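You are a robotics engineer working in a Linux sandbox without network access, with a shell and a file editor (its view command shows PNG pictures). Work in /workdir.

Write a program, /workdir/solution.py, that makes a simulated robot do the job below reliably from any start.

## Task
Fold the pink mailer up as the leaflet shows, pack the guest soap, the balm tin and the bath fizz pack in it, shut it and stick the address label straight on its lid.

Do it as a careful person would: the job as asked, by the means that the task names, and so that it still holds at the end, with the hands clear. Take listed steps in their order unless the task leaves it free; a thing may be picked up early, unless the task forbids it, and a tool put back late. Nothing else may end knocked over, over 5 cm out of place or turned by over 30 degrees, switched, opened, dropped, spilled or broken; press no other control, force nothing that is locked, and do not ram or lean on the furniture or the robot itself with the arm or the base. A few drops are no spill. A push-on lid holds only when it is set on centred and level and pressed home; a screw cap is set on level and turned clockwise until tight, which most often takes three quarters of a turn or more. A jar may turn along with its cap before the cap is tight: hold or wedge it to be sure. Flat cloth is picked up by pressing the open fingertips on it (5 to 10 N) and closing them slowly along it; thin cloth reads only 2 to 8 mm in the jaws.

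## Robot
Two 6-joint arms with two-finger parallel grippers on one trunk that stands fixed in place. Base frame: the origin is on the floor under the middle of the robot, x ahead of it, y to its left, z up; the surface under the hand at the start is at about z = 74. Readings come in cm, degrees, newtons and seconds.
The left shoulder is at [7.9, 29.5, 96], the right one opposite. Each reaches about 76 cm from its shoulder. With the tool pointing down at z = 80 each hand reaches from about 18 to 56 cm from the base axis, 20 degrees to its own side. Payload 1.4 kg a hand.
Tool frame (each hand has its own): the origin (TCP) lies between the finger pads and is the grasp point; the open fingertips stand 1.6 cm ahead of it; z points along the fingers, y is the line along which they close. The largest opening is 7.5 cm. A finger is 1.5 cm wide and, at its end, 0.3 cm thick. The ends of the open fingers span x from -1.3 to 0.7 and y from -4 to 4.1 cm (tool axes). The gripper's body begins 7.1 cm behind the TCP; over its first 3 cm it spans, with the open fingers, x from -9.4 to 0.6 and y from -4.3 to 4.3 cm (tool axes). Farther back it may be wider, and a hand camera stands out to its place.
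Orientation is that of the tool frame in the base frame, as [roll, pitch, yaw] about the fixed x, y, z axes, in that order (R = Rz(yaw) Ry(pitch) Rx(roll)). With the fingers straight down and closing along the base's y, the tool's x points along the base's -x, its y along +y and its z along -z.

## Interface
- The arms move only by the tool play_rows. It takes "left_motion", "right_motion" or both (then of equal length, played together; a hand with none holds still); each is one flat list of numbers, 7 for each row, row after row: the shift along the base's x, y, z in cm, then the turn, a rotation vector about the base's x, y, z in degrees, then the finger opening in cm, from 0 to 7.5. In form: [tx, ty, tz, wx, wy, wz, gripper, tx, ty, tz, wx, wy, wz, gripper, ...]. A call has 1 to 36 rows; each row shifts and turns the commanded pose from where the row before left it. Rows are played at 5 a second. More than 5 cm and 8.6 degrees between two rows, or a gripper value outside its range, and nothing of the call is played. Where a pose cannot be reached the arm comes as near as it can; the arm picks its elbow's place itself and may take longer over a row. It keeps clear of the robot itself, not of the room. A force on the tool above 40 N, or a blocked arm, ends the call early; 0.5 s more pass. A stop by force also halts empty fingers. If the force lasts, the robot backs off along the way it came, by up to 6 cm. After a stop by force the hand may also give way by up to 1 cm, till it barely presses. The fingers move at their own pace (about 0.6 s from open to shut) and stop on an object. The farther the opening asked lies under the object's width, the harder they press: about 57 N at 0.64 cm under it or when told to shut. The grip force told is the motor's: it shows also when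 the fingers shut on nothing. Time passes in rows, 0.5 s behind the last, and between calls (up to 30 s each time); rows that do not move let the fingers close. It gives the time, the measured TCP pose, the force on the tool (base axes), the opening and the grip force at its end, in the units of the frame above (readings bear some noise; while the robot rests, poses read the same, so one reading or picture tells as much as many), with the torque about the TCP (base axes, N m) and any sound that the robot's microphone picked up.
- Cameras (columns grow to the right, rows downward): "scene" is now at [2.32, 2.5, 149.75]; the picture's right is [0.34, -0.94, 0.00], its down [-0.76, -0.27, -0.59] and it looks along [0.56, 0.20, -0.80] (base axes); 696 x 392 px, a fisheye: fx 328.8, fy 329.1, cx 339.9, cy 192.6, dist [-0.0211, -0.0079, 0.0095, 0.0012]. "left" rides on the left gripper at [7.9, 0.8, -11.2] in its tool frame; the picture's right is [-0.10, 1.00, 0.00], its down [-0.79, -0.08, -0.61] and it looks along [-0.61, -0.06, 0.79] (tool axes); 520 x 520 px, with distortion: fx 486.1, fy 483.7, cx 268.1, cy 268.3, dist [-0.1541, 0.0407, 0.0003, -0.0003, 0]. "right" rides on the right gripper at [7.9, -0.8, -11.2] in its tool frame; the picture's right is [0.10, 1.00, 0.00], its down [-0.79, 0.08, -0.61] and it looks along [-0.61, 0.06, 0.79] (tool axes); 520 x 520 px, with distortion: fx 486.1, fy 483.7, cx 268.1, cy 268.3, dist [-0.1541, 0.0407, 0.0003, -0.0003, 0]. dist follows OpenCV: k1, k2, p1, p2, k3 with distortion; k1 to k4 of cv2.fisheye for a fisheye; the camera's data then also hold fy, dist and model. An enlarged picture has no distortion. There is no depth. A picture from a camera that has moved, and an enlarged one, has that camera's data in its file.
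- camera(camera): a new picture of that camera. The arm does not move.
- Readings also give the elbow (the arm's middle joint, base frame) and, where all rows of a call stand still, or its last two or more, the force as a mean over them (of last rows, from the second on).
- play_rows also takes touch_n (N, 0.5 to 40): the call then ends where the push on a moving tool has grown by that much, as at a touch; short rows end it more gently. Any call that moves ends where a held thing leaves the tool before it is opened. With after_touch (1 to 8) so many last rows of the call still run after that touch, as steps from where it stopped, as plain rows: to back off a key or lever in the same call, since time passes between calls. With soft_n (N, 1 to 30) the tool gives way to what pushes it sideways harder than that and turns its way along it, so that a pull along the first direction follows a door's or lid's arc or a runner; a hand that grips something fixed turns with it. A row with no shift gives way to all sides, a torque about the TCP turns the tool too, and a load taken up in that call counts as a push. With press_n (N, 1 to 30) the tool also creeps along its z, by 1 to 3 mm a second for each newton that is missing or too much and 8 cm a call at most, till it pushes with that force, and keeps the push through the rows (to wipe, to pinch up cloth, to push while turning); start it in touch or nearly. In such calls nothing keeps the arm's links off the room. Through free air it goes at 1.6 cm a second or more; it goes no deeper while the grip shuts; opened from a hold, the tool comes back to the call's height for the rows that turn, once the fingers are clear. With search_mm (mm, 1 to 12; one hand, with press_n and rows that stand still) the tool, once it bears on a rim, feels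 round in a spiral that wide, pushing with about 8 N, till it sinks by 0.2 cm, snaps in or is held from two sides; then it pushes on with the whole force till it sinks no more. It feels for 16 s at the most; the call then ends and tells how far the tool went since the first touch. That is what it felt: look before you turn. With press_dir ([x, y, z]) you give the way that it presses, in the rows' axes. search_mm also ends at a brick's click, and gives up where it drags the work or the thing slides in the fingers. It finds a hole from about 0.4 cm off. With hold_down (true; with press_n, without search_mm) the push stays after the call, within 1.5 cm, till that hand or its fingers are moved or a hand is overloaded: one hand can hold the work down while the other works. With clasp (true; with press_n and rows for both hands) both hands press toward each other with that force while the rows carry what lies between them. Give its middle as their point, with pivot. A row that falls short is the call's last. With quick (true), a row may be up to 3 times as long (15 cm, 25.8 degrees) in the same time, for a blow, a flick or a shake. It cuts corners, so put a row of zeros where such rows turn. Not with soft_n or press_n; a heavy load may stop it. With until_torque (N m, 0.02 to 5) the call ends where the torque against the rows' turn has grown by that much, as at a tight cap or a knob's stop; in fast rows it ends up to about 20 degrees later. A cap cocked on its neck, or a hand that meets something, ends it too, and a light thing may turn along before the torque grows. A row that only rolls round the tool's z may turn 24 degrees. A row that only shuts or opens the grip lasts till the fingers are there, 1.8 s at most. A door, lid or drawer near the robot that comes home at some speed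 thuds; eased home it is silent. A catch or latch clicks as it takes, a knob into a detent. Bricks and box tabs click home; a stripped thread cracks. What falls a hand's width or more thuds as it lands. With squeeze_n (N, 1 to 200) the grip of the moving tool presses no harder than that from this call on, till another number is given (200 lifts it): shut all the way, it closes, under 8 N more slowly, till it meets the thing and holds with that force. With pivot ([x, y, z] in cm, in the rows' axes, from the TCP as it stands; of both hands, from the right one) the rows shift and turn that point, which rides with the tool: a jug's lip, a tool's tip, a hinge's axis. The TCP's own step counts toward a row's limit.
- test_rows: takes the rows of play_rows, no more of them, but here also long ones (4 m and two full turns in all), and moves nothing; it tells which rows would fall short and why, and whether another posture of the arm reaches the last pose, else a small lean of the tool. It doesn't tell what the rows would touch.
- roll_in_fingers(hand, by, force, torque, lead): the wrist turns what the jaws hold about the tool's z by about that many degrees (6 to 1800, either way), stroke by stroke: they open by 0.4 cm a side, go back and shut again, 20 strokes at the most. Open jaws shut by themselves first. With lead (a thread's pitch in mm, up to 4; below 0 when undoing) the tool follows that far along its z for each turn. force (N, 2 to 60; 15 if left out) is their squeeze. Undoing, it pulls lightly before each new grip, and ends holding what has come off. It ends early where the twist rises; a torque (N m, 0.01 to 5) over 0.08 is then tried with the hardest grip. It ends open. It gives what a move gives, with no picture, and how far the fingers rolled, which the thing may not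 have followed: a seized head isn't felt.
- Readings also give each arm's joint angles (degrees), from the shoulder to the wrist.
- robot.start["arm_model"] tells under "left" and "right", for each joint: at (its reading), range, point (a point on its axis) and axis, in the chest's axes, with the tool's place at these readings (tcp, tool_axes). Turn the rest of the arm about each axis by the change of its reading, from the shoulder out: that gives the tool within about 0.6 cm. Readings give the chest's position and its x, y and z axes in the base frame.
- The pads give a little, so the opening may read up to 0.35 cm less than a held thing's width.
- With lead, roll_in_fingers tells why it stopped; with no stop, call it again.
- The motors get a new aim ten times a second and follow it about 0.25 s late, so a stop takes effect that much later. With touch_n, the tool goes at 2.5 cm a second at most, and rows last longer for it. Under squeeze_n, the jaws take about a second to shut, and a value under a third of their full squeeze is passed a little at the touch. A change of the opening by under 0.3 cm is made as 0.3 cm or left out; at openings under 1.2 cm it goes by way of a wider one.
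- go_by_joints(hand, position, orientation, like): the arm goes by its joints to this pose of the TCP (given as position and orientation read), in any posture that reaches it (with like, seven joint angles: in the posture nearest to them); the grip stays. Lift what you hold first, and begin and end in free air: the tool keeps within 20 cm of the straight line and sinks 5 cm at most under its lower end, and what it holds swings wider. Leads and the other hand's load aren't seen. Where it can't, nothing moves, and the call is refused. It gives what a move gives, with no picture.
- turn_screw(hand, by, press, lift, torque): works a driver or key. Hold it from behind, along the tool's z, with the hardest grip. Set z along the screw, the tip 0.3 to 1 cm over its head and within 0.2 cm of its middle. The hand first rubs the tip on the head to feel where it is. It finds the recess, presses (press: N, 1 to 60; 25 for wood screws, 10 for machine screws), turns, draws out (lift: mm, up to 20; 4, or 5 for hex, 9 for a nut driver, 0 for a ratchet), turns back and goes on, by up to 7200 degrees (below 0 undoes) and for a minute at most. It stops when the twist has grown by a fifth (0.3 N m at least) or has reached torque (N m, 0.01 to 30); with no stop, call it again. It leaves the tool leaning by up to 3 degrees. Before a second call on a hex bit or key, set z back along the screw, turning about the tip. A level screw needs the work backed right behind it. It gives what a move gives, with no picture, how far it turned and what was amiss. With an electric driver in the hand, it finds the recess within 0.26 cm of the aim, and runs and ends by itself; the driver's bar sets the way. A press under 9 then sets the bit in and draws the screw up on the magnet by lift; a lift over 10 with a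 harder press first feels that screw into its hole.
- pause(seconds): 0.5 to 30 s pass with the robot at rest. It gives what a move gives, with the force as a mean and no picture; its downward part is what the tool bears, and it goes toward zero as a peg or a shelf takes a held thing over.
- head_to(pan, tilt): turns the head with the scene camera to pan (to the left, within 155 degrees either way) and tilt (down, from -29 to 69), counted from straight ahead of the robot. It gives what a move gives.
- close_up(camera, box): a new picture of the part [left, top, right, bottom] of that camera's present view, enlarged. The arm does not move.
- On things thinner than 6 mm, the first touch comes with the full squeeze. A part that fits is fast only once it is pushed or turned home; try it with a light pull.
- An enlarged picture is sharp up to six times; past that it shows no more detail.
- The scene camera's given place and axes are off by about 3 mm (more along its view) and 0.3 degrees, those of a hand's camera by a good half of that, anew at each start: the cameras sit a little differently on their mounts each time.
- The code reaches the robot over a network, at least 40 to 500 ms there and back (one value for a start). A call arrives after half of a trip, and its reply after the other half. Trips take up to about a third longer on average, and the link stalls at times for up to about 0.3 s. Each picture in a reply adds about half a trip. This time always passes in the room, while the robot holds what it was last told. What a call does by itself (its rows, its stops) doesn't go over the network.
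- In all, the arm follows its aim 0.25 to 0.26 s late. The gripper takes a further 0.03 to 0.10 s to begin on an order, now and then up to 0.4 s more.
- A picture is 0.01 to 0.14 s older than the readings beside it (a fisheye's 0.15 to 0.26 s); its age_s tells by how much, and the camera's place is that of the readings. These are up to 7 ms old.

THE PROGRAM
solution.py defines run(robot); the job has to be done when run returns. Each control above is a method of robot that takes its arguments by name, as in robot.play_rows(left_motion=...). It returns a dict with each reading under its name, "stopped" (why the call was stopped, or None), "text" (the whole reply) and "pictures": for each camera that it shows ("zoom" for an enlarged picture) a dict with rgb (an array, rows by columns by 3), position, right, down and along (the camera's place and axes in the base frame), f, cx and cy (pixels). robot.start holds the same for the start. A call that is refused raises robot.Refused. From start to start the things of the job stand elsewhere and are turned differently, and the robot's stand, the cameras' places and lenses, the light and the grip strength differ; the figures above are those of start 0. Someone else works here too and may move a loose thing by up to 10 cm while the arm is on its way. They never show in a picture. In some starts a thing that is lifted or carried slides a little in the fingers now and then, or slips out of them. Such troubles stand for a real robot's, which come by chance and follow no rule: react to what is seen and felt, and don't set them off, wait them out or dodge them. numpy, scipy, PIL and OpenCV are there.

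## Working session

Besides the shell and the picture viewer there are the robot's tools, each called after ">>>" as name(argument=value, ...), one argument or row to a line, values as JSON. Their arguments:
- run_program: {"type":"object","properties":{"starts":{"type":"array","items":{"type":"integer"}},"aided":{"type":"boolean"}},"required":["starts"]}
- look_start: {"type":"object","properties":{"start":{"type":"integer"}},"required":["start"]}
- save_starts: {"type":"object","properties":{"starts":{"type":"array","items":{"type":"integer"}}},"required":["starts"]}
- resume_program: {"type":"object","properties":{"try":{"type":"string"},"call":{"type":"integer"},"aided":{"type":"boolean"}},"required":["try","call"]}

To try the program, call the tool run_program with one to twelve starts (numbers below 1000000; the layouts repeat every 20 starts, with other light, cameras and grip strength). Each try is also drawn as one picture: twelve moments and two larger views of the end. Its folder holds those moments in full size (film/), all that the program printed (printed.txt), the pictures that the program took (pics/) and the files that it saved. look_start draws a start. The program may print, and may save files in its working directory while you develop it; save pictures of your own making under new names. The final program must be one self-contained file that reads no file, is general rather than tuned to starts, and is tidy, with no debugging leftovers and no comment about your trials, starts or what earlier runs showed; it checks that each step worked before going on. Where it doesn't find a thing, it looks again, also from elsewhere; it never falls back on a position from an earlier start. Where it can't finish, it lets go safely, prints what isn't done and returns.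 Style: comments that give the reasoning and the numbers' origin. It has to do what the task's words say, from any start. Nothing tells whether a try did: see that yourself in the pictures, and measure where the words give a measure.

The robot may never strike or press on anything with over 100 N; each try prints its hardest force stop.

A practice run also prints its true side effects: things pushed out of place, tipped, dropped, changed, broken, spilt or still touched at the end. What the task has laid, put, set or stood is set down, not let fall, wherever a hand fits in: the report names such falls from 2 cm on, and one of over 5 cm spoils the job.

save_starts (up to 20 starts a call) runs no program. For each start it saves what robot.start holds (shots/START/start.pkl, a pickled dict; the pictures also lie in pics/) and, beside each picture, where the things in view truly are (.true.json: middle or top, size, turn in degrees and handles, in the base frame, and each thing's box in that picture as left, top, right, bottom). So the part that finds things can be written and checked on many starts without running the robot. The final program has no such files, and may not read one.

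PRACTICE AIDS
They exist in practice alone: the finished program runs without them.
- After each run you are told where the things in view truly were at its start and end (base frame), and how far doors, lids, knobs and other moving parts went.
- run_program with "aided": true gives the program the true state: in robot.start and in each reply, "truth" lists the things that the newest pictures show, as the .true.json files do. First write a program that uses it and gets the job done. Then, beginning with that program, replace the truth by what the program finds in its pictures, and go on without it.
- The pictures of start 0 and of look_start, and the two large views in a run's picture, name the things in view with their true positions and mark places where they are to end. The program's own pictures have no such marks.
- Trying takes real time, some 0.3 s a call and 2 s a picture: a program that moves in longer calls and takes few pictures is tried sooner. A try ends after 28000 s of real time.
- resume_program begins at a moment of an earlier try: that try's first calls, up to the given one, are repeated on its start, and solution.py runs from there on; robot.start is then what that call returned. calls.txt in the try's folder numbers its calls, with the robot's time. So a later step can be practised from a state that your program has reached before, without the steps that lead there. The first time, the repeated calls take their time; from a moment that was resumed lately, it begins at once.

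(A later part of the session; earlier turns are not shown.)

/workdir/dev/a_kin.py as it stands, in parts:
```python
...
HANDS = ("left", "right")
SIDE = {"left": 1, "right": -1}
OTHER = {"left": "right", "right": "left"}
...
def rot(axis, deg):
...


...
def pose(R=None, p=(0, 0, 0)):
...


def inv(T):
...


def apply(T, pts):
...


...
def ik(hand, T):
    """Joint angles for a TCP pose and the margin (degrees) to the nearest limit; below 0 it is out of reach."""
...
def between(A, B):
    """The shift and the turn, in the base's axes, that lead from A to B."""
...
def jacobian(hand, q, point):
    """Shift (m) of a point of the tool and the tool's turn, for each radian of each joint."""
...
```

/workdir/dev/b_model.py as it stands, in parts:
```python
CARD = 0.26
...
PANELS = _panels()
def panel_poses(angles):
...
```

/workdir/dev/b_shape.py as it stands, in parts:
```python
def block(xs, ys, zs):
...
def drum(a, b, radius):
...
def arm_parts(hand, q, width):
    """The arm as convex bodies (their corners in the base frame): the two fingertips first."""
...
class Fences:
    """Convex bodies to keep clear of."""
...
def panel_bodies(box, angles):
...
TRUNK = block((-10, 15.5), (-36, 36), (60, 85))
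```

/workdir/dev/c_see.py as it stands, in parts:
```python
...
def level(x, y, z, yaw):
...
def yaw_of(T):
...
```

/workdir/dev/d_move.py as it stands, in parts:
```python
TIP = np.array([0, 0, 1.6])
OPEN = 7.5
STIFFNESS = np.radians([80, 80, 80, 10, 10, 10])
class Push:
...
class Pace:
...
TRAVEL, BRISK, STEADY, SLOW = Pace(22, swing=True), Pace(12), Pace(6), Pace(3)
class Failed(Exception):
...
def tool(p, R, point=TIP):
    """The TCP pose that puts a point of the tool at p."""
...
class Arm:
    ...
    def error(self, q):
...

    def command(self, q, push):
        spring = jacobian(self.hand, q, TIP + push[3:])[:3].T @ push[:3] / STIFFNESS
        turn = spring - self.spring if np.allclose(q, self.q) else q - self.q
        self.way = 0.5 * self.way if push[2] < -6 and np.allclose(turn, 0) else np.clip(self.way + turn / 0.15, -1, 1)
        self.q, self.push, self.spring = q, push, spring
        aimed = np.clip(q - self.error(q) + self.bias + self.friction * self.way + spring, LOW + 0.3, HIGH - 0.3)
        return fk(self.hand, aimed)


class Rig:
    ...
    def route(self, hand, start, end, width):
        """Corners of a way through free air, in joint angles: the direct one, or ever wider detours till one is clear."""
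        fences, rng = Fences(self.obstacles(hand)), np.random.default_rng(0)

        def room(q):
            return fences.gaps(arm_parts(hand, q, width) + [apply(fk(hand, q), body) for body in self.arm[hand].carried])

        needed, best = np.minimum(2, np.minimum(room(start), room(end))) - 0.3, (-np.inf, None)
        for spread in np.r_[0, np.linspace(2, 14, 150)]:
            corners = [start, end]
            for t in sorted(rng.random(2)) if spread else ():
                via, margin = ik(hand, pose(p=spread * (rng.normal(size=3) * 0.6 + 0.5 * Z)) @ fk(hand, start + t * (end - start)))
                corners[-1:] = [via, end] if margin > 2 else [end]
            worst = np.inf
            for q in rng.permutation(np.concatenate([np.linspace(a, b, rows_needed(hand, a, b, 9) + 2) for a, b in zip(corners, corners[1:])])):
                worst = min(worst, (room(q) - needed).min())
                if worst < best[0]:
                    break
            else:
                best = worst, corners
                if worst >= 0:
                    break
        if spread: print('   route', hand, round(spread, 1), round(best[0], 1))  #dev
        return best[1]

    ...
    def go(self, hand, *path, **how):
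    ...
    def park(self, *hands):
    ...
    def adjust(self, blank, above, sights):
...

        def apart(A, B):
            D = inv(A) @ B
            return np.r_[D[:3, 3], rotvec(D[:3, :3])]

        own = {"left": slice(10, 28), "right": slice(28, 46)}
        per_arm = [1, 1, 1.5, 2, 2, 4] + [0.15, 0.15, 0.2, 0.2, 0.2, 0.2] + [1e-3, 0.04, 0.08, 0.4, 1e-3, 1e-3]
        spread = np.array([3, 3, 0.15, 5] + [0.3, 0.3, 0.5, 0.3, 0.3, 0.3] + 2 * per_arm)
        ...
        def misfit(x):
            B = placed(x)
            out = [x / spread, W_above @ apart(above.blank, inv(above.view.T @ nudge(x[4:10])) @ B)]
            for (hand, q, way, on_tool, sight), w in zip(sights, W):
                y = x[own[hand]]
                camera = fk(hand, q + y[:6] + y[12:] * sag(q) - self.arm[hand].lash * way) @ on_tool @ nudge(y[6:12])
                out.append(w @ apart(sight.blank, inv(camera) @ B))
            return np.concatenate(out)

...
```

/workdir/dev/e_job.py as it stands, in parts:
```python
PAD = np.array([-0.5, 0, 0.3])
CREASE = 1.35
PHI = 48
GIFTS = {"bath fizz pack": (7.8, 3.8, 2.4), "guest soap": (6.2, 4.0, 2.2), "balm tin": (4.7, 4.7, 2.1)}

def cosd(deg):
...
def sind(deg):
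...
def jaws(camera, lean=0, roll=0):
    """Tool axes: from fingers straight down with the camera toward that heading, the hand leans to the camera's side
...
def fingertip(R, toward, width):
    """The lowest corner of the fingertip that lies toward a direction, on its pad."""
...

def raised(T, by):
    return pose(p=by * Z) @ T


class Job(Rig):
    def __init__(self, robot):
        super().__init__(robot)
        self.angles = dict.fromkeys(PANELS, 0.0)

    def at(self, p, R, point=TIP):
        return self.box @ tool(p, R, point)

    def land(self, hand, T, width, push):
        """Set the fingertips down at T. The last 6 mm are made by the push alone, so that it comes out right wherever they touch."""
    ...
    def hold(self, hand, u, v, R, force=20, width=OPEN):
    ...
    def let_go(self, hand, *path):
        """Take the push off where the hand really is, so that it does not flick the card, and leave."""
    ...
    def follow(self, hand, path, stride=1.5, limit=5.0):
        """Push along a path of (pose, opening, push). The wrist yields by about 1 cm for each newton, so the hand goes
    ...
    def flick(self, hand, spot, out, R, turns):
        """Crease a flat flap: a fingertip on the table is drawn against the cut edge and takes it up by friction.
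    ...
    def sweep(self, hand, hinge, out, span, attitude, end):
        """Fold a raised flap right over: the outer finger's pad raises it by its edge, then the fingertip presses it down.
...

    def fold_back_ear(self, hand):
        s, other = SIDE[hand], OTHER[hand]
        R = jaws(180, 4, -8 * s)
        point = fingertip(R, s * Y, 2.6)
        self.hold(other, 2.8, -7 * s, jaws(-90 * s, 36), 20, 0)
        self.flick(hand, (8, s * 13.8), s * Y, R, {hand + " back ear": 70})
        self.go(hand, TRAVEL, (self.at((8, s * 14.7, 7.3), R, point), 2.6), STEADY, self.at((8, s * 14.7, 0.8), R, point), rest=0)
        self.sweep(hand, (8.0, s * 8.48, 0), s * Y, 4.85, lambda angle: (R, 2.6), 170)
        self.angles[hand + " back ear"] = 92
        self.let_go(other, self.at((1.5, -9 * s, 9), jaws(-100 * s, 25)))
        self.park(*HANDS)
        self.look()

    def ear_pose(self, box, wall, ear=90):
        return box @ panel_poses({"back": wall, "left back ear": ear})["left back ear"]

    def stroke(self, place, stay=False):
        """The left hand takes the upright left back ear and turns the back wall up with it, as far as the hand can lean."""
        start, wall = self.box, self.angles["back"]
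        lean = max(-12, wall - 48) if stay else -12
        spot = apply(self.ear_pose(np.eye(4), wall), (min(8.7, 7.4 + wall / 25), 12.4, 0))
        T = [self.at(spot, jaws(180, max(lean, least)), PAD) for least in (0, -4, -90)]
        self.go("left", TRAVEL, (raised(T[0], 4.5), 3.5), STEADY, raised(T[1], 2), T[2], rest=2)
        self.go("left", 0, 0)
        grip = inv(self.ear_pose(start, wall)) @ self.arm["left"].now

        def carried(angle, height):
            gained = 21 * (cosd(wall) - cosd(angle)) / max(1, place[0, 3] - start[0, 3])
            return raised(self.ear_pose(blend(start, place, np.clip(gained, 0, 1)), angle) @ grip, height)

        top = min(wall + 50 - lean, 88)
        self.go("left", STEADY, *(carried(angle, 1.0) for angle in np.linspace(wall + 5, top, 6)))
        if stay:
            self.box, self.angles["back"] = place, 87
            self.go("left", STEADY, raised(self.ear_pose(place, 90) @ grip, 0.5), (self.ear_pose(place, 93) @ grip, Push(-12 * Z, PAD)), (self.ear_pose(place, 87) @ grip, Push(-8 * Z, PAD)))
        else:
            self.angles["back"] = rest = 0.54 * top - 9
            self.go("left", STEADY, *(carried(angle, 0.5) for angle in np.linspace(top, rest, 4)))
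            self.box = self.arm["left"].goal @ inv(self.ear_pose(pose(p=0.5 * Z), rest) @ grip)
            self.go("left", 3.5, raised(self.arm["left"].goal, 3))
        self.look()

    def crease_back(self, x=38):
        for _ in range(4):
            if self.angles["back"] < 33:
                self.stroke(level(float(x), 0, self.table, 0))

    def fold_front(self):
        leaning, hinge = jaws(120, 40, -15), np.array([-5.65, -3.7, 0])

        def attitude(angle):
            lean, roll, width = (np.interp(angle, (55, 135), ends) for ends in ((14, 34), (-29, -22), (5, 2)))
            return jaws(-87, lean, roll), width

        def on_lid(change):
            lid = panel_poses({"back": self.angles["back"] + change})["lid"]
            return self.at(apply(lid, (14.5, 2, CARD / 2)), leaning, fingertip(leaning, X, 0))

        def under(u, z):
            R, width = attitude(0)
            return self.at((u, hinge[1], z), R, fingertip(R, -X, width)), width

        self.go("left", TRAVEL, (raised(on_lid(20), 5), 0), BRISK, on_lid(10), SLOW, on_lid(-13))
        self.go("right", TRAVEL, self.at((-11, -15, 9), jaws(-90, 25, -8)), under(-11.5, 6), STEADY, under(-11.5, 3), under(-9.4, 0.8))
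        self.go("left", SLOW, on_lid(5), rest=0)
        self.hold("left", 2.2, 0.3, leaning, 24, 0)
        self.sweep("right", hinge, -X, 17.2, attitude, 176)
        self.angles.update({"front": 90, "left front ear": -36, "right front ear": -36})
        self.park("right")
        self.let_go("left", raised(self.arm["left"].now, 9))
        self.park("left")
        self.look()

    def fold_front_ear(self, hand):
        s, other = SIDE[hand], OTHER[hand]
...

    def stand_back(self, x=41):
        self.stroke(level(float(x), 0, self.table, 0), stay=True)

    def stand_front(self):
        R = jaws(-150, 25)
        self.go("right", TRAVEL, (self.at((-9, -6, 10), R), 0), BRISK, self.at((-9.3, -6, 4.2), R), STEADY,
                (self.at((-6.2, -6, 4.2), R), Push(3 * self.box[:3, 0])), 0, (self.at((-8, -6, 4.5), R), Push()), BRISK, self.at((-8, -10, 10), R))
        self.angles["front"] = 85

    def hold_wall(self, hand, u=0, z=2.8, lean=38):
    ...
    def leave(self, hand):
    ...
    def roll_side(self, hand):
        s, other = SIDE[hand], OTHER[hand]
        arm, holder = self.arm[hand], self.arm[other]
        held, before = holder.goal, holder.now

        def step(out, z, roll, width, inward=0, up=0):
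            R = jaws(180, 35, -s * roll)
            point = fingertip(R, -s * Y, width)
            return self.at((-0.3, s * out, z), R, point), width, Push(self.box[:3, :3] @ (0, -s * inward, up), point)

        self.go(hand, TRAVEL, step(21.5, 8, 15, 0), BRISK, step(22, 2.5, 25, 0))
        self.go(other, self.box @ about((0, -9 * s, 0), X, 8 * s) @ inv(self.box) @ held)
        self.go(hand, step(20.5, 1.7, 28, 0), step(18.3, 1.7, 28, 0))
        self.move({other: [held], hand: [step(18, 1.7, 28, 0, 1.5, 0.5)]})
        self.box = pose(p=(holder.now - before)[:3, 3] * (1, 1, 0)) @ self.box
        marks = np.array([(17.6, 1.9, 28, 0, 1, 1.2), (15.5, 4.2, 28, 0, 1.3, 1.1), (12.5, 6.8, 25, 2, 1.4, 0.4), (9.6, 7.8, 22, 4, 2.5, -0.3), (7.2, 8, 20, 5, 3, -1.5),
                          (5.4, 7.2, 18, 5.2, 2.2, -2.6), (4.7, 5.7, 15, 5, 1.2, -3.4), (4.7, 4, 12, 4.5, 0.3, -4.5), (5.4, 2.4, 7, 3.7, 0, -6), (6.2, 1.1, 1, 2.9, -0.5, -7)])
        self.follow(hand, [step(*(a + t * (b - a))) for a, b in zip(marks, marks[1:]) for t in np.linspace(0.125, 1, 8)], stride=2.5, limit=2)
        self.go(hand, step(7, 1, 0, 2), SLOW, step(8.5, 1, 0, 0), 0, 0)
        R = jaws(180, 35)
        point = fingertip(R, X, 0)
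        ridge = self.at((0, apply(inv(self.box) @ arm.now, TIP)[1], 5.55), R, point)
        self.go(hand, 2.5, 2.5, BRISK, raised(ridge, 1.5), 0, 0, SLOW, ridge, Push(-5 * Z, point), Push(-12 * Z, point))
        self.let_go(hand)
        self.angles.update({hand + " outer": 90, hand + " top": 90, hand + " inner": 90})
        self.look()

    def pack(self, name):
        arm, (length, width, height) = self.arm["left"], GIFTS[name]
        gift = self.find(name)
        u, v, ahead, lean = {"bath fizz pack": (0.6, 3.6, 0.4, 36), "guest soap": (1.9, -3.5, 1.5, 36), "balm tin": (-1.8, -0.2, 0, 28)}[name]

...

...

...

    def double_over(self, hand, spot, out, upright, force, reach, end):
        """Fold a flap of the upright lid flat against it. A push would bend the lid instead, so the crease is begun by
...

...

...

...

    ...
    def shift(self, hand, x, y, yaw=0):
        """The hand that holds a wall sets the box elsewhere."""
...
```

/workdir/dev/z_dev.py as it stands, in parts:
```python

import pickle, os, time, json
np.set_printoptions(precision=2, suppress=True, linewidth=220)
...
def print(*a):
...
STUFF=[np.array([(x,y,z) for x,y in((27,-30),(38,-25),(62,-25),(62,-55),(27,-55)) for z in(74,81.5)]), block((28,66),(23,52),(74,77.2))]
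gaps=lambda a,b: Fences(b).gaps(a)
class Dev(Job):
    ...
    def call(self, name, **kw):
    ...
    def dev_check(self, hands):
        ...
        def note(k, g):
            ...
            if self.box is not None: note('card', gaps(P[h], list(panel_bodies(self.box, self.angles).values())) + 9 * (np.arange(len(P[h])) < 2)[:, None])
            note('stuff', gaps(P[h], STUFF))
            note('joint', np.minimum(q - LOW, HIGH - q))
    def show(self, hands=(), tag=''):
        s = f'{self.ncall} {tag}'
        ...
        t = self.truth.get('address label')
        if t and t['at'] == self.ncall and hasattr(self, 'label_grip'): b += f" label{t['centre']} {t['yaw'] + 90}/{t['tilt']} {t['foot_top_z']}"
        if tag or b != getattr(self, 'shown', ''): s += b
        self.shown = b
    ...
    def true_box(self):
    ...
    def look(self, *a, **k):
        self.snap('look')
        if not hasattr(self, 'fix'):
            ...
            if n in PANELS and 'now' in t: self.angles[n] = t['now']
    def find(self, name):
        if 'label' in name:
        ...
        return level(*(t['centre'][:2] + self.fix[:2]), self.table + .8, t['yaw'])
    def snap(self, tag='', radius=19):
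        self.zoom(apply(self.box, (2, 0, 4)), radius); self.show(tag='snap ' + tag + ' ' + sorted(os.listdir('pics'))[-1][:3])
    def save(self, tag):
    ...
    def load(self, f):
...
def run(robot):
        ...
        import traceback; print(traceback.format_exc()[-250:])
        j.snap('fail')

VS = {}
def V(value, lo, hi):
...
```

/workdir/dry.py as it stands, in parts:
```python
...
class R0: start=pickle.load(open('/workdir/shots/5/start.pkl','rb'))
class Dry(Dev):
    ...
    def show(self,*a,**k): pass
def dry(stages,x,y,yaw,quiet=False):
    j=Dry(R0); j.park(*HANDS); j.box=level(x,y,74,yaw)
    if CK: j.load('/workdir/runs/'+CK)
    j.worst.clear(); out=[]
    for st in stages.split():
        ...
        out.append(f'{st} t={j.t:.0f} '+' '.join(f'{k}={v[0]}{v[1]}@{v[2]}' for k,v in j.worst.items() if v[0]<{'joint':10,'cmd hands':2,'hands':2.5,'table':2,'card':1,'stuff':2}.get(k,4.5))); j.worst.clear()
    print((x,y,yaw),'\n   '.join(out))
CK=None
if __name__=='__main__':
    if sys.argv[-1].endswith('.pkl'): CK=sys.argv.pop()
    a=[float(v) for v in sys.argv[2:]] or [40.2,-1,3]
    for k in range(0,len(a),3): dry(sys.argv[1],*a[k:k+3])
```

View /workdir/pics/m.png

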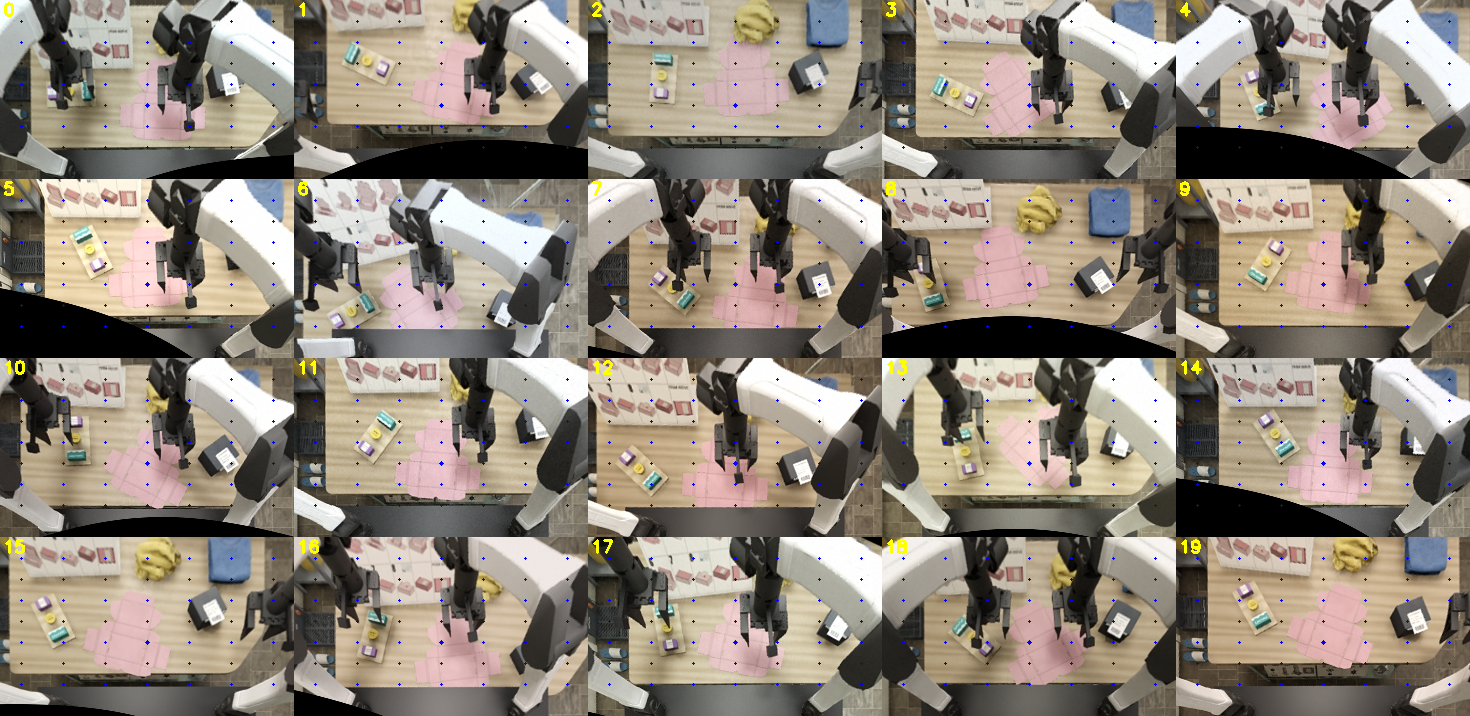

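```bash
cd /workdir && cp -r dev dev_bak_095 && python3 - <<'E'
s=open('dev/e_job.py').read()
def cut(a,b,new):
    global s
    i=s.index(a); k=s.index(b,i) if b else len(s); s=s[:i]+new+s[k:]
s=s.replace('PHI = 48\n','')
s=s.replace('GIFTS = {"bath fizz pack": (7.8, 3.8, 2.4), "guest soap": (6.2, 4.0, 2.2), "balm tin": (4.7, 4.7, 2.1)}',
 'GIFTS = {"guest soap": (4.0, 6.2, 2.2), "bath fizz pack": (7.8, 3.8, 2.4), "balm tin": (4.7, 4.7, 2.1)}\nBERTHS = {"guest soap": (2.9, -2.2, 0.9, 42), "bath fizz pack": (0.3, 3.6, 0.7, 34), "balm tin": (-2.0, -2.2, 0, 28)}\nLID_TOP = 5.4')
s=s.replace("class Job(Rig):","class Steps(Rig):")
cut("    def fold_back_ear(","    def ear_pose(",'''    def fold_back_ear(self, hand):
        s, other, ear = SIDE[hand], OTHER[hand], hand + " back ear"
        R = jaws(180, 4, -8 * s)
        point = fingertip(R, s * Y, 2.6)
        self.hold(other, 2.8, -7 * s, jaws(-90 * s, 36), 20, 0)
        if self.angles[ear] < 20:
            self.flick(hand, (8, s * 13.8), s * Y, R, {ear: 70})
        self.go(hand, TRAVEL, (self.at((8, s * 14.7, 7.3), R, point), 2.6), STEADY, self.at((8, s * 14.7, 0.8), R, point), rest=0)
        self.sweep(hand, (8.0, s * 8.48, 0), s * Y, 4.85, lambda angle: (R, 2.6), 170)
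        self.angles[ear] = 92
        self.let_go(other, self.at((1.5, -9 * s, 9), jaws(-100 * s, 25)))
        self.park(*HANDS)
        self.look(ear)

''')
s=s.replace('''            self.go("left", 3.5, raised(self.arm["left"].goal, 3))
        self.look()''','''            self.go("left", 3.5, raised(self.arm["left"].goal, 3))
        self.look("back")''')
cut("    def crease_back(","    def fold_front(","")
cut("    def stand_back(","    def stand_front(","")
s=s.replace('''        self.park("left")
        self.look()

    def fold_front_ear''','''        self.park("left")
        self.look("front", "left front ear", "right front ear", "back")

    def fold_front_ear''')
s=s.replace('''        self.park(*HANDS)
        self.look()

    def stand_front''','''        self.park(*HANDS)
        self.look(hand + " front ear")

    def stand_front''')
s=s.replace('''hand + " inner": 90})
        self.look()''','''hand + " inner": 97})
        self.look()''').replace('hand + " top": 90','hand + " top": 82')
cut("    def pack(","    def double_over(",'''    def shift(self, hand, place):
        """The hand that holds a wall sets the box elsewhere."""
        arm = self.arm[hand]
        if apart(self.box, place) > 1.5:
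            T = place @ inv(self.box) @ arm.goal
            self.go(hand, (raised(arm.goal, 0.5), Push()), BRISK, raised(T, 0.5), STEADY, T, Push(-12 * Z, PAD))
            self.box = place
            self.look()

    def gift_grip(self, name, place, turn=0, roll=0, lean=0):
        _, _, ahead, usual = BERTHS[name]
        R = jaws(180, usual + lean, roll)
        return place @ pose(rot(Z, turn)) @ tool((-ahead, 0, 0.55 + 3 * sind(abs(roll))), R, fingertip(R, X, 0))

    def take_gift(self, name, attitude):
        arm, gift = self.arm["left"], self.places[name]
        T = self.gift_grip(name, gift, *attitude)
        self.go("left", TRAVEL, (raised(T, 7), OPEN), BRISK, raised(T, 3.2), rest=2)
        gift = self.confirm(name)
        T = self.gift_grip(name, gift, *attitude)
        body = self.things.pop(name)
        self.go("left", STEADY, raised(T, 2.5), T, rest=2)
        self.go("left", 0, 0, 0, squeeze_n=12)
        arm.carried = [apply(inv(T), body)]
        self.go("left", STEADY, raised(T, 2), BRISK, raised(T, 7), rest=0)

    def lay_gift(self, name):
        arm, width = self.arm["left"], GIFTS[name][1] + 0.5
        T = self.gift_grip(name, self.box @ pose(p=(*BERTHS[name][:2], CARD)))
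        self.go("left", Pace(15, swing=True), raised(T, 7), STEADY, raised(T, 1), SLOW, (T, Push(-Z)), rest=2)
        arm.carried = ()
        self.go("left", (arm.now, Push()), width, width, STEADY, raised(arm.now, 3), BRISK, raised(arm.now, 8), squeeze_n=200)

''')
cut("    def double_over(",None,'''    def double_over(self, hand, flap, spot, out, upright, force, reach, bends, end):
        """Fold a flap of the upright lid toward it. A push would bend the lid instead, so the crease is begun by
        a twist; then one fingertip takes the flap on round while the other finger comes behind the lid."""
        axis, force = np.cross(out, -X), self.box[:3, :3] @ force

        def step(finger, angle, turn, width, share=0, radius=reach, bend=0):
            point = fingertip(upright, finger, width)
            tip = apply(panel_poses(self.angles)["lid"], spot) - bend * X + radius * rot(axis, angle) @ out
            return self.at(tip, rot(axis, turn) @ upright, point), width, Push(share * force, point)

        def poke(angle):
            turn, width, share, bend = (np.interp(angle, (60, 80, 100, 120, 160), marks) for marks in
                                        ((6, 0, 0, 0, 0), (2.1, 2, 1.6, 0.7, -0.9), (0.1, 0.3, 0.6, 1, 1), bends))
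            return step(-X, angle, turn, reach + width, share, bend=bend)

        start = self.angles[flap]
        if start < 45:
            self.go(hand, TRAVEL, step(X, start - 12, 24, 4, 0, 7.5), STEADY, step(X, start - 35, 10 + start, 4, 0, 3.4), step(X, start, 10 + start, 0, 0, 2.8), 0, 0,
                    *(step(X, angle, angle, 0, 1.2 * out[2], 2.8) for angle in np.linspace(start + 15, 78, 4)), step(X, 80, 78, 3, 0.8, 3), 3, rest=0)
            self.follow(hand, [step(X, angle, 78, 3, 1, 3) for angle in range(90, 111, 4)], limit=2.5)
            self.go(hand, *[3] * 12, step(X, 70, 70, 3, 0, 3), step(X, 50, 60, 3, 0, 7), BRISK, step(-X, 40, 20, 6, 0, 7))
            self.angles[flap] = 60
            self.look(flap)
        else:
            self.go(hand, TRAVEL, step(-X, 40, 20, 6, 0, 7), rest=0)
        self.go(hand, step(-X, 48, 12, 6))
        self.follow(hand, [poke(angle) for angle in range(65, end, 3)], stride=1.5, limit=2)
        self.angles[flap] = end
        return step

    def fold_wing(self, hand):
        s, wing = SIDE[hand], hand + " wing"
        step = self.double_over(hand, wing, (17.2, s * 7.7, 0), s * Y, jaws(s * 90, 58), (0.5, -3.1 * s, 0), 2.9, (0, 0.4, 0.4, -0.2, 0), 143)
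        self.go(hand, SLOW, step(-X, 147, 0, 2.83, 0, 4.9), rest=20)
        self.go(hand, step(-X, 125, 0, OPEN, 0, 7.3), OPEN, BRISK, step(-X, 55, 0, OPEN, 0, 7.3))
        self.angles[wing] = 86
        self.look(wing)

    def fold_tuck(self):
        self.double_over("left", "tuck", (21.96, 0, 0), Z, jaws(90, 48), (1.3, 0, -4), 3.6, (0.1, 0.9, 0.5, -0.5, -0.5), 127)
        self.look("tuck")

    def close(self):
        upright = jaws(90, 48)

        def step(lid, lean, width, force):
            R = rot(-Y, lean) @ upright
            point = fingertip(upright, X, width)
            return self.at(apply(panel_poses({"back": 90, "lid": lid})["lid"], (19.96, 0, -CARD / 2)), R, point), width, Push(-force * Z, point)

        self.go("left", SLOW, step(2, 0, 2.9, 1.5), STEADY, *(step(lid, lid, 2.9, 1.8 + lid / 70) for lid in range(10, 61, 10)),
                SLOW, step(66, 61, 3.1, 2.6), step(71, 58, 3.4, 2.6))
        self.angles.update(lid=90, tuck=89)
        self.go("left", SLOW, step(73, 42, 4.2, 2.6), step(75, 22, 4.6, 3), step(90, 15, 4.6, 4), step(90, 15, 4.6, 12), rest=5)
        self.let_go("left", raised(self.arm["left"].now, 12))
        self.park("left")
        self.look("lid", "tuck")

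    def label_grip(self, label, side, turn, pitch):
        return label @ tool((-3, 0, 0), rot(Y, pitch) @ rot(Z, turn) @ np.c_[side * Y, side * Z, X])

    def take_label(self, attitude):
        def held(u, z):
            return self.label_grip(self.places["address label"] @ pose(p=(u, 0, z)), *attitude)

        self.go("right", TRAVEL, (held(-5, 2), 3.4))
        self.confirm("address label")
        self.go("right", STEADY, held(-2, 0), SLOW, held(0, 0), rest=2)
        self.go("right", (held(0, 0.3), 1), 0, 0, 0, SLOW, held(0, 2), held(0.7, 4), held(0.7, 7), BRISK, held(0, 11))

    def stick_label(self, attitude):
        spot, arm, R = self.box @ pose(p=(0, -1.8, LID_TOP)), self.arm["right"], jaws(100, 45)
        point = fingertip(R, X, 0)

        def held(rise, z=0):
            return self.label_grip(spot @ pose(p=(7.5 - 7.5 * cosd(rise), 0, 7.5 * sind(rise) + z)), *attitude)

        def press(u):
            self.land("left", spot @ tool((u, 0, 0), R, point), 2, Push(-7 * Z, point))

        pitch = attitude[-1]
        self.go("right", Pace(15, swing=True), held(pitch, 6), STEADY, held(pitch, 1.5))
        self.look()
        self.go("right", SLOW, *map(held, np.linspace(pitch, 5, 4)))
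        press(2.5)
        self.go("right", SLOW, (held(5, 0.3), 1.4), 1.4, pose(p=-3.7 * spot[:3, 0]) @ held(5, 0.3), rest=0)
        self.go("right", BRISK, raised(arm.goal, 3), rest=0)
        self.park("right")
        self.let_go("left")
        press(-2.2)
        self.let_go("left", raised(self.arm["left"].now, 8))
        self.park("left")
        self.look()
''')
s=s.replace('''def raised(T, by):''','''def apart(A, B):
    """How far two places differ: cm of shift, with three degrees of turn counted as one."""
    return np.linalg.norm(between(A, B) / (1, 1, 1, 3, 3, 3))


def raised(T, by):''')
open('dev/e_job.py','w').write(s)
open('dev/f_plan.py','w').write('''

class Job(Steps):
    def best(self, options, trial):
        """The option, of (cost, option) pairs, with which a trial has reach and room at the least cost."""
        least, chosen = np.inf, None
        for cost, option in sorted(options, key=lambda pair: pair[0]):
            if cost >= least:
                break
            rehearsal = Rehearsal(self, least - cost)
            try:
                trial(rehearsal, option)
                least, chosen = cost + rehearsal.trouble, option
                shown = rehearsal.lacks  #dev
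            except NoRoom:
                pass
        if chosen is None:
            raise Failed("there is no way to reach it")
        print('   best', round(least, 1), (chosen[:2, 3], round(yaw_of(chosen))) if np.ndim(chosen) == 2 else chosen, {k: round(float(v), 1) for k, v in shown.items() if v > 0})  #dev
        return chosen

    def site(self, x, y, work, **angles):
        """The place nearest to (x, y) that suits some work on the mailer, which is then folded by these angles."""
        def trial(job, place):
            job.box = place
            job.angles.update(angles)
            job.park(*HANDS)
            work(job)

        shifts = [(dx, dy, turn) for dx in range(-8, 7, 2) for dy in range(-12, 13, 2) for turn in (0, -12, 12)]
        return self.best([(np.linalg.norm((dx, dy / 1.5, turn / 3)) / 4, level(x + dx, y + dy, self.table, turn)) for dx, dy, turn in shifts], trial)

    def until(self, done, what, step, *arguments, tries=4):
        for _ in range(tries):
            if done():
                return
            try:
                step(*arguments)
            except Failed as why:
                print(f"{what}: {why}")
                self.back_off()
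        if not done():
            raise Failed("could not " + what)

    def back_off(self):
        for hand, arm in self.arm.items():
            if apply(arm.now, TIP)[2] < self.table + 20:
                self.leave(hand)
            self.park(hand)
        self.look(*PANELS)

    def folded(self, panel, least):
        return lambda: self.angles[panel] > least

    def lay_out(self):
        place = self.site(32, 0, lambda job: (job.back_ears(), job.stroke(job.box)))
        self.until(lambda: apart(self.box, place) < 1.5, "lay the mailer out", self.drag, place)

    def back_ears(self):
        for hand in HANDS:
            self.until(self.folded(hand + " back ear", 78), f"fold the {hand} back ear", self.fold_back_ear, hand)

    def back(self):
        place = self.site(38, 0, Job.front, back=36)
        self.until(self.folded("back", 33), "raise the back wall", self.stroke, place, tries=6)

    def front(self):
        self.until(self.folded("front", 65), "raise the front wall", self.fold_front)
        for hand in ("right", "left"):
            self.until(self.folded(hand + " front ear", 75), f"fold the {hand} front ear", self.fold_front_ear, hand)

    def stand_back(self):
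        self.stroke(self.site(41, 0, lambda job: (job.stroke(job.box, stay=True), job.sides())), stay=True)

    def sides(self):
        self.stand_front()
        self.roll_side("right")
        self.hold_wall("right")
        self.leave("left")
        self.roll_side("left")

    def set_for_packing(self):
        self.shift("right", self.site(41, -4, lambda job: [job.lay_gift(name) for name in GIFTS]))
        self.leave("right")
        self.park(*HANDS)
        self.look()

    def pack(self, name):
        self.find(name)
        turns = range(0, 360, 30 if name == "balm tin" else 180)
        gift = self.places[name]
        options = [(abs(roll) / 8 + abs(lean) / 8 + abs(ik("left", self.gift_grip(name, gift, turn))[0][5]) / 200, (turn, roll, lean))
                   for turn in turns for roll in range(-18, 19, 3) for lean in (0, -8, 8, -16)]
        self.take_gift(name, self.best(options, lambda job, attitude: job.take_gift(name, attitude)))
        self.look()
        self.lay_gift(name)
        self.park("left")

    def pack_all(self):
        for name in GIFTS:
            self.pack(name)
        self.look()

    def wing(self, hand):
        holder, grip = OTHER[hand], (-1.5, 4.4, 44)

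        def work(job):
            job.hold_wall(holder, *grip)
            job.fold_wing(hand)
            if hand == "right":
                job.park(*HANDS)
                job.shut()
            else:
                job.park("right")
                job.hold_wall("left", *grip)

        self.hold_wall(holder, *grip)
        self.shift(holder, self.site(44, -3, work))
        self.until(self.folded(hand + " wing", 79), f"fold the {hand} wing", self.fold_wing, hand)
        self.leave(holder)
        self.park(*HANDS)
        self.look()

    def shut(self):
        self.fold_tuck()
        self.close()

    def label(self):
        self.find("address label")
        options = [(abs(turn - 20 * side) / 60 + abs(first - 33) / 12 + abs(second - 33) / 12, (side, turn, first, second))
                   for side in (1, -1) for turn in side * np.arange(-90, 31, 10) for first in (25, 33, 41, 49, 57) for second in (33, 41, 49)]
        side, turn, first, second = self.best(options, lambda job, o: (job.take_label(o[:3]), job.stick_label(o[:2] + o[3:])))
        self.take_label((side, turn, first))
        self.stick_label((side, turn, second))


class NoRoom(Exception):
    pass


class Rehearsal(Job):
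    """Goes through steps in thought, and sums how many cm of room they lack. It gives up beyond a bound."""

    def __init__(self, job, bound):
        self.__dict__.update(job.__dict__, arm={hand: copy.copy(arm) for hand, arm in job.arm.items()}, angles=dict(job.angles), things=dict(job.things))
        self.bound, self.lacks, self.trouble = bound, {}, 0

    def lack(self, what, amount):
        self.lacks[what] = max(self.lacks.get(what, 0), amount)
        self.trouble = sum(self.lacks.values())
        if self.trouble >= self.bound:
            raise NoRoom

    def move(self, paths, **options):
        card = list(panel_bodies(self.box, self.angles).values())
        things, mailer, trunk = Fences(self.things.values()), Fences(card), Fences([TRUNK])
        for name, gap in zip(self.things, things.gaps(card).min(0)):
            self.lack(name, 1 - gap)
        for hand, path in paths.items():
            arm = self.arm[hand]
            for item in path:
                for goal in item if isinstance(item, tuple) else [item]:
                    if isinstance(goal, Push):
                        arm.push = goal.force
                    elif np.isscalar(goal):
                        arm.grip = arm.width = goal
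                    elif not isinstance(goal, Pace):
                        arm.q, margin = ik(hand, goal)
                        self.lack("reach", np.inf if margin < 1 else (5 - margin) / 2)
                parts = arm_parts(hand, arm.q, arm.grip)
                self.lack("trunk", 2 * (1.8 - trunk.gaps(arm_parts(hand, arm.q + arm.yielding(arm.q, arm.push), arm.grip)).min()))
                self.lack("mailer", -mailer.gaps(parts[7:]).min())
                self.lack("table", self.table + 0.7 - min(part[:, 2].min() for part in parts[6:]))
                for name, gap in zip(self.things, things.gaps(parts[2:]).min(0)):
                    self.lack(name, 1 - gap)
            arm.q_read = arm.q - arm.error(arm.q)

    def look(self, *panels):
        pass

    def confirm(self, name):
        return self.places[name]
''')
s=open('dev/d_move.py').read()
s=s.replace('''    def command(self, q, push):
        spring = jacobian(self.hand, q, TIP + push[3:])[:3].T @ push[:3] / STIFFNESS
''','''    def yielding(self, q, push):
        """By how many degrees the joints give way under a push."""
        return jacobian(self.hand, q, TIP + push[3:])[:3].T @ push[:3] / STIFFNESS

    def command(self, q, push):
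        spring = self.yielding(q, push)
''').replace("def apart(A, B):\n            D","def offset(A, B):\n            D").replace("@ apart(","@ offset(")
open('dev/d_move.py','w').write(s)
s=open('dev/z_dev.py').read()
cut("    def find(","    def snap(",'''    def survey(self):
        self.things, self.places = {}, {}
        self.overview(0, 58); self.look()
        self.zoom((45, 30, 76), 26); self.zoom((45, -35, 80), 26); self.zoom((55, 0, 74), 50)
        for n in list(GIFTS) + ['address label']: self.find(n)
        a, b = (self.places[n][:3, 3] for n in ('guest soap', 'bath fizz pack'))
        self.things['board'] = apply(level(*(a + b)[:2] / 2, self.table, np.degrees(np.arctan2(*(a - b)[1::-1]))), block((-11.5, 11.5), (-6, 6), (0, .8)))
    def find(self, name):
        t = self.truth[name]; self.zoom(t['centre'], 9); return self.told(name)
    def told(self, name):
        t = self.truth[name]; old = self.places.get(name)
        if 'label' in name:
            T = self.places[name] = level(*(t['centre'][:2] + self.fix[:2]), self.table + 7.5, t['yaw'] + 90)
            self.things['feeder'] = apply(T, block((-1.8, 9.7), (-6, 6), (-7.5, 0)))
        else:
            T = self.places[name] = level(*(t['centre'][:2] + self.fix[:2]), self.table + t['foot_top_z'][0] - 74, t['yaw'] + 90 * ('soap' in name)); l, w, h = GIFTS[name]
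            self.things[name] = apply(T, block((-l / 2, l / 2), (-w / 2, w / 2), (0, h)) if 'tin' not in name else drum((0, 0, 0), (0, 0, h), l / 2))
        if old is not None and apart(old, T) > .5: print('   MOVED', name, between(old, T), self.ncall)
        return T
    def confirm(self, name):
        self.call('camera', camera='right' if 'label' in name else 'left'); return self.find(name)
''')
s=s.replace("self.snap('look')","self.snap('')").replace("tag='snap ' + tag","tag='@' + tag")
s=s.replace("and hasattr(self, 'label_grip')","and t['centre'][2] != 81.5")
s=s.replace('''        if tag or b != getattr''','''        for n in GIFTS:
            t = self.truth.get(n); p = t and apply(inv(self.true_box()), t['centre'])
            if t and t['at'] == self.ncall and (abs(p[1]) < 9 or p[2] > 3) and not self.angles['left wing'] > 9: b += f" {n.split()[1]}{p.round(1)}/{t['tilt']}"
        if tag or b != getattr''')
s=s.replace("note('stuff', gaps(P[h], STUFF))","note('stuff', gaps(P[h], list(self.things.values()) or [TRUNK]))")
s=s.replace("        j.snap('fail')\n","        j.snap('fail')\n    robot.head_to(pan=150, tilt=0)\n")
s=s.replace("import pickle, os, time, json","import pickle, os, time, json, copy")
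open('dev/z_dev.py','w').write(s)
s=open('dry.py').read()
cut("    def find(","    def show(",'''    def find(self,name): return self.told(name)
    confirm=find
    def zoom(self,*a): pass
    def overview(self,*a): pass
''')
cut("def dry(","    j.worst.clear(); out",'''def truth_of(s):
    out={}
    for f in glob.glob(f'/workdir/shots/{s}/pics/*.true.json'):
        d=json.load(open(f)); out|={t['name']:t for t in (d if isinstance(d,list) else d.get('things',d))}
    out.setdefault('address label',{'centre':[38,-46,81.5],'yaw':-80}); return out
ALL="survey lay_out back_ears back front stand_back sides set_for_packing pack_all wing:left wing:right shut label"
def dry(stages,start,quiet=False):
    j=Dry(R0); j.park(*HANDS); j.truth=truth_of(start); j.box=j.true_box(); j.fix=np.zeros(3); stages=stages.replace('ALL',ALL)
    if CK: j.load('/workdir/runs/'+CK)
''')
s=s.replace("print((x,y,yaw),'\\n   '.join(out))","print(start,'\\n   '.join(out[-1:] if quiet else out))")
cut("    a=[float(v)",None,"    for k in sys.argv[2:] or [11]: dry(sys.argv[1],int(k),len(sys.argv)>3)\n")
open('dry.py','w').write(s)
E
head -12 dev/a_kin.py; time OMP_NUM_THREADS=1 python3 dry.py ALL 11
```

```text
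import re

import numpy as np
import cv2
from scipy.spatial.transform import Rotation as Rot
from scipy.optimize import least_squares

HANDS = ("left", "right")
SIDE = {"left": 1, "right": -1}
OTHER = {"left": "right", "right": "left"}
X, Y, Z = np.eye(3)

   best 0.0 (array([32.,  0.]), 0) {}
   best 0.0 (array([38.,  0.]), 0) {}
   route left 2.2 0.2
   best 1.0 (array([41.,  0.]), 12) {}
   route left 2.0 0.2
   best 0.0 (array([41., -4.]), 0) {}
   route right 2.1 0.4
   best 0.2 (0, 0, 0) {}
   route left 7.2 0.2
   route left 4.8 0.3
   best 0.3 (180, 0, 0) {}
   route left 10.6 0.2
   route left 3.5 0.1
   best 0.0 (120, 0, 0) {}
   route left 10.0 0.5
   route left 3.4 0.0
   best 0.0 (array([44., -3.]), 0) {}
   route left 3.9 0.2
   best 0.0 (array([44., -3.]), 0) {}
   route left 2.0 0.1
   route left 2.6 0.1
   best 0.0 (1, np.int64(20), 33, 33) {}
   route right 3.1 0.6
11 survey t=3 
   lay_out t=23 
   back_ears t=98 
   back t=127 card=-0.3[3, 9]@50
   front t=233 hands=1.1[5, 4]@72 cmd trunk=0.7[6]@55 trunk=1.2[4]@55 card=-1.6[3, 1]@80
   stand_back t=245 cmd trunk=3.2[9]@96 card=-0.3[3, 9]@95
   sides t=305 hands=1.2[11, 6]@97 cmd hands=-0.3[11, 6]@97 cmd trunk=2.5[9]@117 trunk=3.4[9]@117 card=-1.4[2, 12]@118
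   set_for_packing t=314 hands=2.4[11, 11]@133 cmd trunk=3.5[9]@133 card=-0.8[2, 13]@133
   pack_all t=382 card=0.1[3, 13]@141 stuff=0.5[0, 3]@137
   wing:left t=430 cmd trunk=0.8[9]@158 card=-1.3[3, 10]@169
   wing:right t=477 cmd trunk=4.0[9]@175 card=-1.4[2, 16]@184
   shut t=524 cmd trunk=3.5[12]@201 card=-1.8[3, 4]@200
   label t=572 cmd hands=0.6[3, 0]@211 trunk=4.2[12]@211 card=-0.4[3, 3]@211 stuff=0.9[0, 0]@207 joint=7.3[5]@211
real	0m13.550s
user	0m13.298s
sys	0m0.116s
```

```bash
cd /workdir && python3 - <<'E'
s=open('dev/f_plan.py').read()
s=s.replace('''                shown = rehearsal.lacks  #dev
''','''                shown = rehearsal.lacks  #dev
                if not cost and least > .5: print('   nominal', {k: round(float(v), 1) for k, v in shown.items() if v > 0})  #dev
''').replace("print('   best'","if least > .4: print('   best'")
open('dev/f_plan.py','w').write(s)
s=open('dev/d_move.py').read()
s=s.replace("if spread: print(","if best[0] < 0: print(")
open('dev/d_move.py','w').write(s)
E
export OMP_NUM_THREADS=1; time (python3 dry.py ALL 0 1 2 3 4 5 6 7 8 9 > /tmp/a.txt & python3 dry.py ALL 10 11 12 13 14 15 16 17 18 19 > /tmp/b.txt; wait); cat /tmp/a.txt /tmp/b.txt | sed 's/array//; s/np.int64//' | awk '/^[0-9]/{print buf " => " $1, $2, $3, ($3=="FAILED"? $0:""); buf=""; next} {gsub(/ +/," "); gsub(/\x27/,""); buf=buf $0}'
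```

```text
 best 1.1 (([41., 2.]), 12) {} best 0.6 (180, 0, 0) {bath fizz pack: 0.2} => 0 label t=573 
 best 1.0 (([41., 0.]), 12) {} route left 14.0 -0.7 nominal {reach: 1.9} best 1.9 (1, (20), 33, 33) {reach: 1.9} => 1 label t=576 
 best 1.0 (([41., 6.]), 0) {} best 1.2 (180, -6, 0) {} route left 14.0 -0.9 => 2 label t=576 
 best 1.0 (([41., 0.]), 12) {} best 0.4 (0, 0, 0) {} => 3 label t=572 
 best 1.1 (([41., -2.]), 12) {} => 4 label t=576 
 best 1.0 (([41., 0.]), 12) {} best 0.7 (0, 3, 0) {} route left 14.0 -0.6 => 5 label t=575 
 nominal {feeder: 1.8} best 0.6 (([40., 2.]), 0) {} best 1.3 (([41., 8.]), 0) {} best 0.7 (180, 0, 0) {bath fizz pack: 0.2} best 2.9 (180, 6, -16) {} nominal {trunk: 12.3} best 9.8 (-1, (-20), 57, 33) {trunk: 7.8} route right 14.0 -0.3 => 6 label t=574 
 nominal {bath fizz pack: 0.5, board: 1.3} best 1.1 (([32., -6.]), 0) {feeder: 0.1} nominal {bath fizz pack: 1.2, board: 1.3} best 1.7 (([42., -4.]), 0) {feeder: 0.5} best 2.9 (([43., 2.]), 12) {bath fizz pack: 0.5, board: 1.3} best 0.4 (180, 0, 0) {bath fizz pack: 0.2} => 7 label t=573 
 best 1.3 (([41., 8.]), 0) {} best 0.5 (0, 0, 0) {} => 8 label t=579 
 best 1.0 (([41., 0.]), 12) {} best 1.7 (1, (20), 49, 33) {reach: 0.4} => 9 label t=571 
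 best 1.4 (([41., 4.]), 0) {feeder: 0.3, reach: 0.4} route left 14.0 -0.3 best 0.5 (0, 0, 0) {} => 10 label t=573 
 best 1.0 (([41., 0.]), 12) {} => 11 label t=572 
 nominal {feeder: 3.7} best 0.7 (([32., 4.]), 0) {feeder: 0.1} nominal {feeder: 3.8} best 1.0 (([38., 6.]), 0) {} best 1.7 (([41., 10.]), 0) {feeder: 0.0} => 12 label t=578 
 best 1.0 (([41., 0.]), 12) {} best 0.4 (0, 0, 0) {} => 13 label t=576 
 nominal {bath fizz pack: 0.6, board: 1.3} nominal {bath fizz pack: 0.5, board: 1.3} best 1.1 (([38., -2.]), 12) {} best 2.3 (([39., -4.]), 12) {trunk: 1.0} => 14 label t=572 
 best 1.0 (([41., 6.]), 0) {} route left 14.0 -0.1 best 0.4 (180, 0, 0) {} => 15 label t=576 
 best 1.0 (([41., 0.]), 12) {} best 1.1 (0, 0, 0) {trunk: 1.0} best 0.4 (180, 0, 0) {} => 16 label t=572 
 best 1.0 (([41., 0.]), 12) {} best 0.5 (0, 0, 0) {} nominal {reach: 1.3} route right 14.0 -0.3 => 17 label t=577 
 nominal {guest soap: 0.5, board: 1.3} best 1.3 (([32., -8.]), 0) {} nominal {guest soap: 1.0, board: 1.3} best 1.3 (([38., -8.]), 0) {} best 3.1 (([41., 0.]), 12) {guest soap: 0.8, board: 1.3} => 18 stand_back FAILED 18 stand_back FAILED the left hand cannot reach [41.6  0.5 79.5] [-35.  81.  19.  89.  -6. -34.]
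 best 1.0 (([41., 0.]), 12) {} => 19 label t=575 
real	2m45.531s
user	5m22.428s
sys	0m0.120s
```

```bash
cd /workdir && cat > /tmp/t.py <<'E'
import sys; sys.argv=['x']; exec(open('/workdir/dry.py').read().split("if __name__")[0])
import traceback
j=Dry(R0); j.park(*HANDS); j.truth=truth_of(11); j.box=level(38,0,74,0); j.fix=np.zeros(3); j.survey(); j.things={'x':block((0,1),(0,1),(0,1))}
j.angles.update({'back':36,'front':88,'left back ear':90,'right back ear':90,'left front ear':90,'right front ear':90})
for x in (39,41,43):
  for y in (-8,-4,0,4,8):
    r=Rehearsal(j,99); r.box=level(x,y,74,0)
    try: r.stroke(r.box,True); r.sides(); print(x,y,{k:round(float(v),1) for k,v in r.lacks.items() if v>0})
    except NoRoom as e: print(x,y,[f.name for f in traceback.extract_tb(e.__traceback__)][1:-3],r.arm['left'].q.round(),r.arm['right'].q.round())
E
python3 /tmp/t.py
```

```text
39 -8 ['stroke'] [-35.  71.  26.  83.   0. -35.] [-40.   4. 100.  76.   0.  -0.]
39 -4 ['stroke'] [-29.  83.  14.  93.  -6. -28.] [-40.   4. 100.  76.   0.  -0.]
39 0 {'trunk': 3.3, 'reach': 1.4}
39 4 {'trunk': 3.3}
39 8 {'trunk': 3.3}
41 -8 ['stroke'] [-33.  77.  14.  89.   0. -33.] [-40.   4. 100.  76.   0.  -0.]
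41 -4 ['stroke'] [-29.  80.  14.  90.  -2. -29.] [-40.   4. 100.  76.   0.  -0.]
41 0 ['stroke'] [-24.  83.  14.  94.  -5. -24.] [-40.   4. 100.  76.   0.  -0.]
41 4 ['stroke'] [-20.  75.  31.  86.  -4. -20.] [-40.   4. 100.  76.   0.  -0.]
41 8 {}
43 -8 ['stroke'] [-32.  77.  14.  89.   0. -32.] [-40.   4. 100.  76.   0.  -0.]
43 -4 ['stroke'] [-29.  77.  14.  89.   0. -29.] [-40.   4. 100.  76.   0.  -0.]
43 0 ['stroke'] [-24.  80.  14.  90.  -2. -24.] [-40.   4. 100.  76.   0.  -0.]
43 4 ['stroke'] [-19.  83.  14.  94.  -4. -19.] [-40.   4. 100.  76.   0.  -0.]
43 8 ['stroke'] [-15.  83.  14.  95.  -3. -15.] [-40.   4. 100.  76.   0.  -0.]
```

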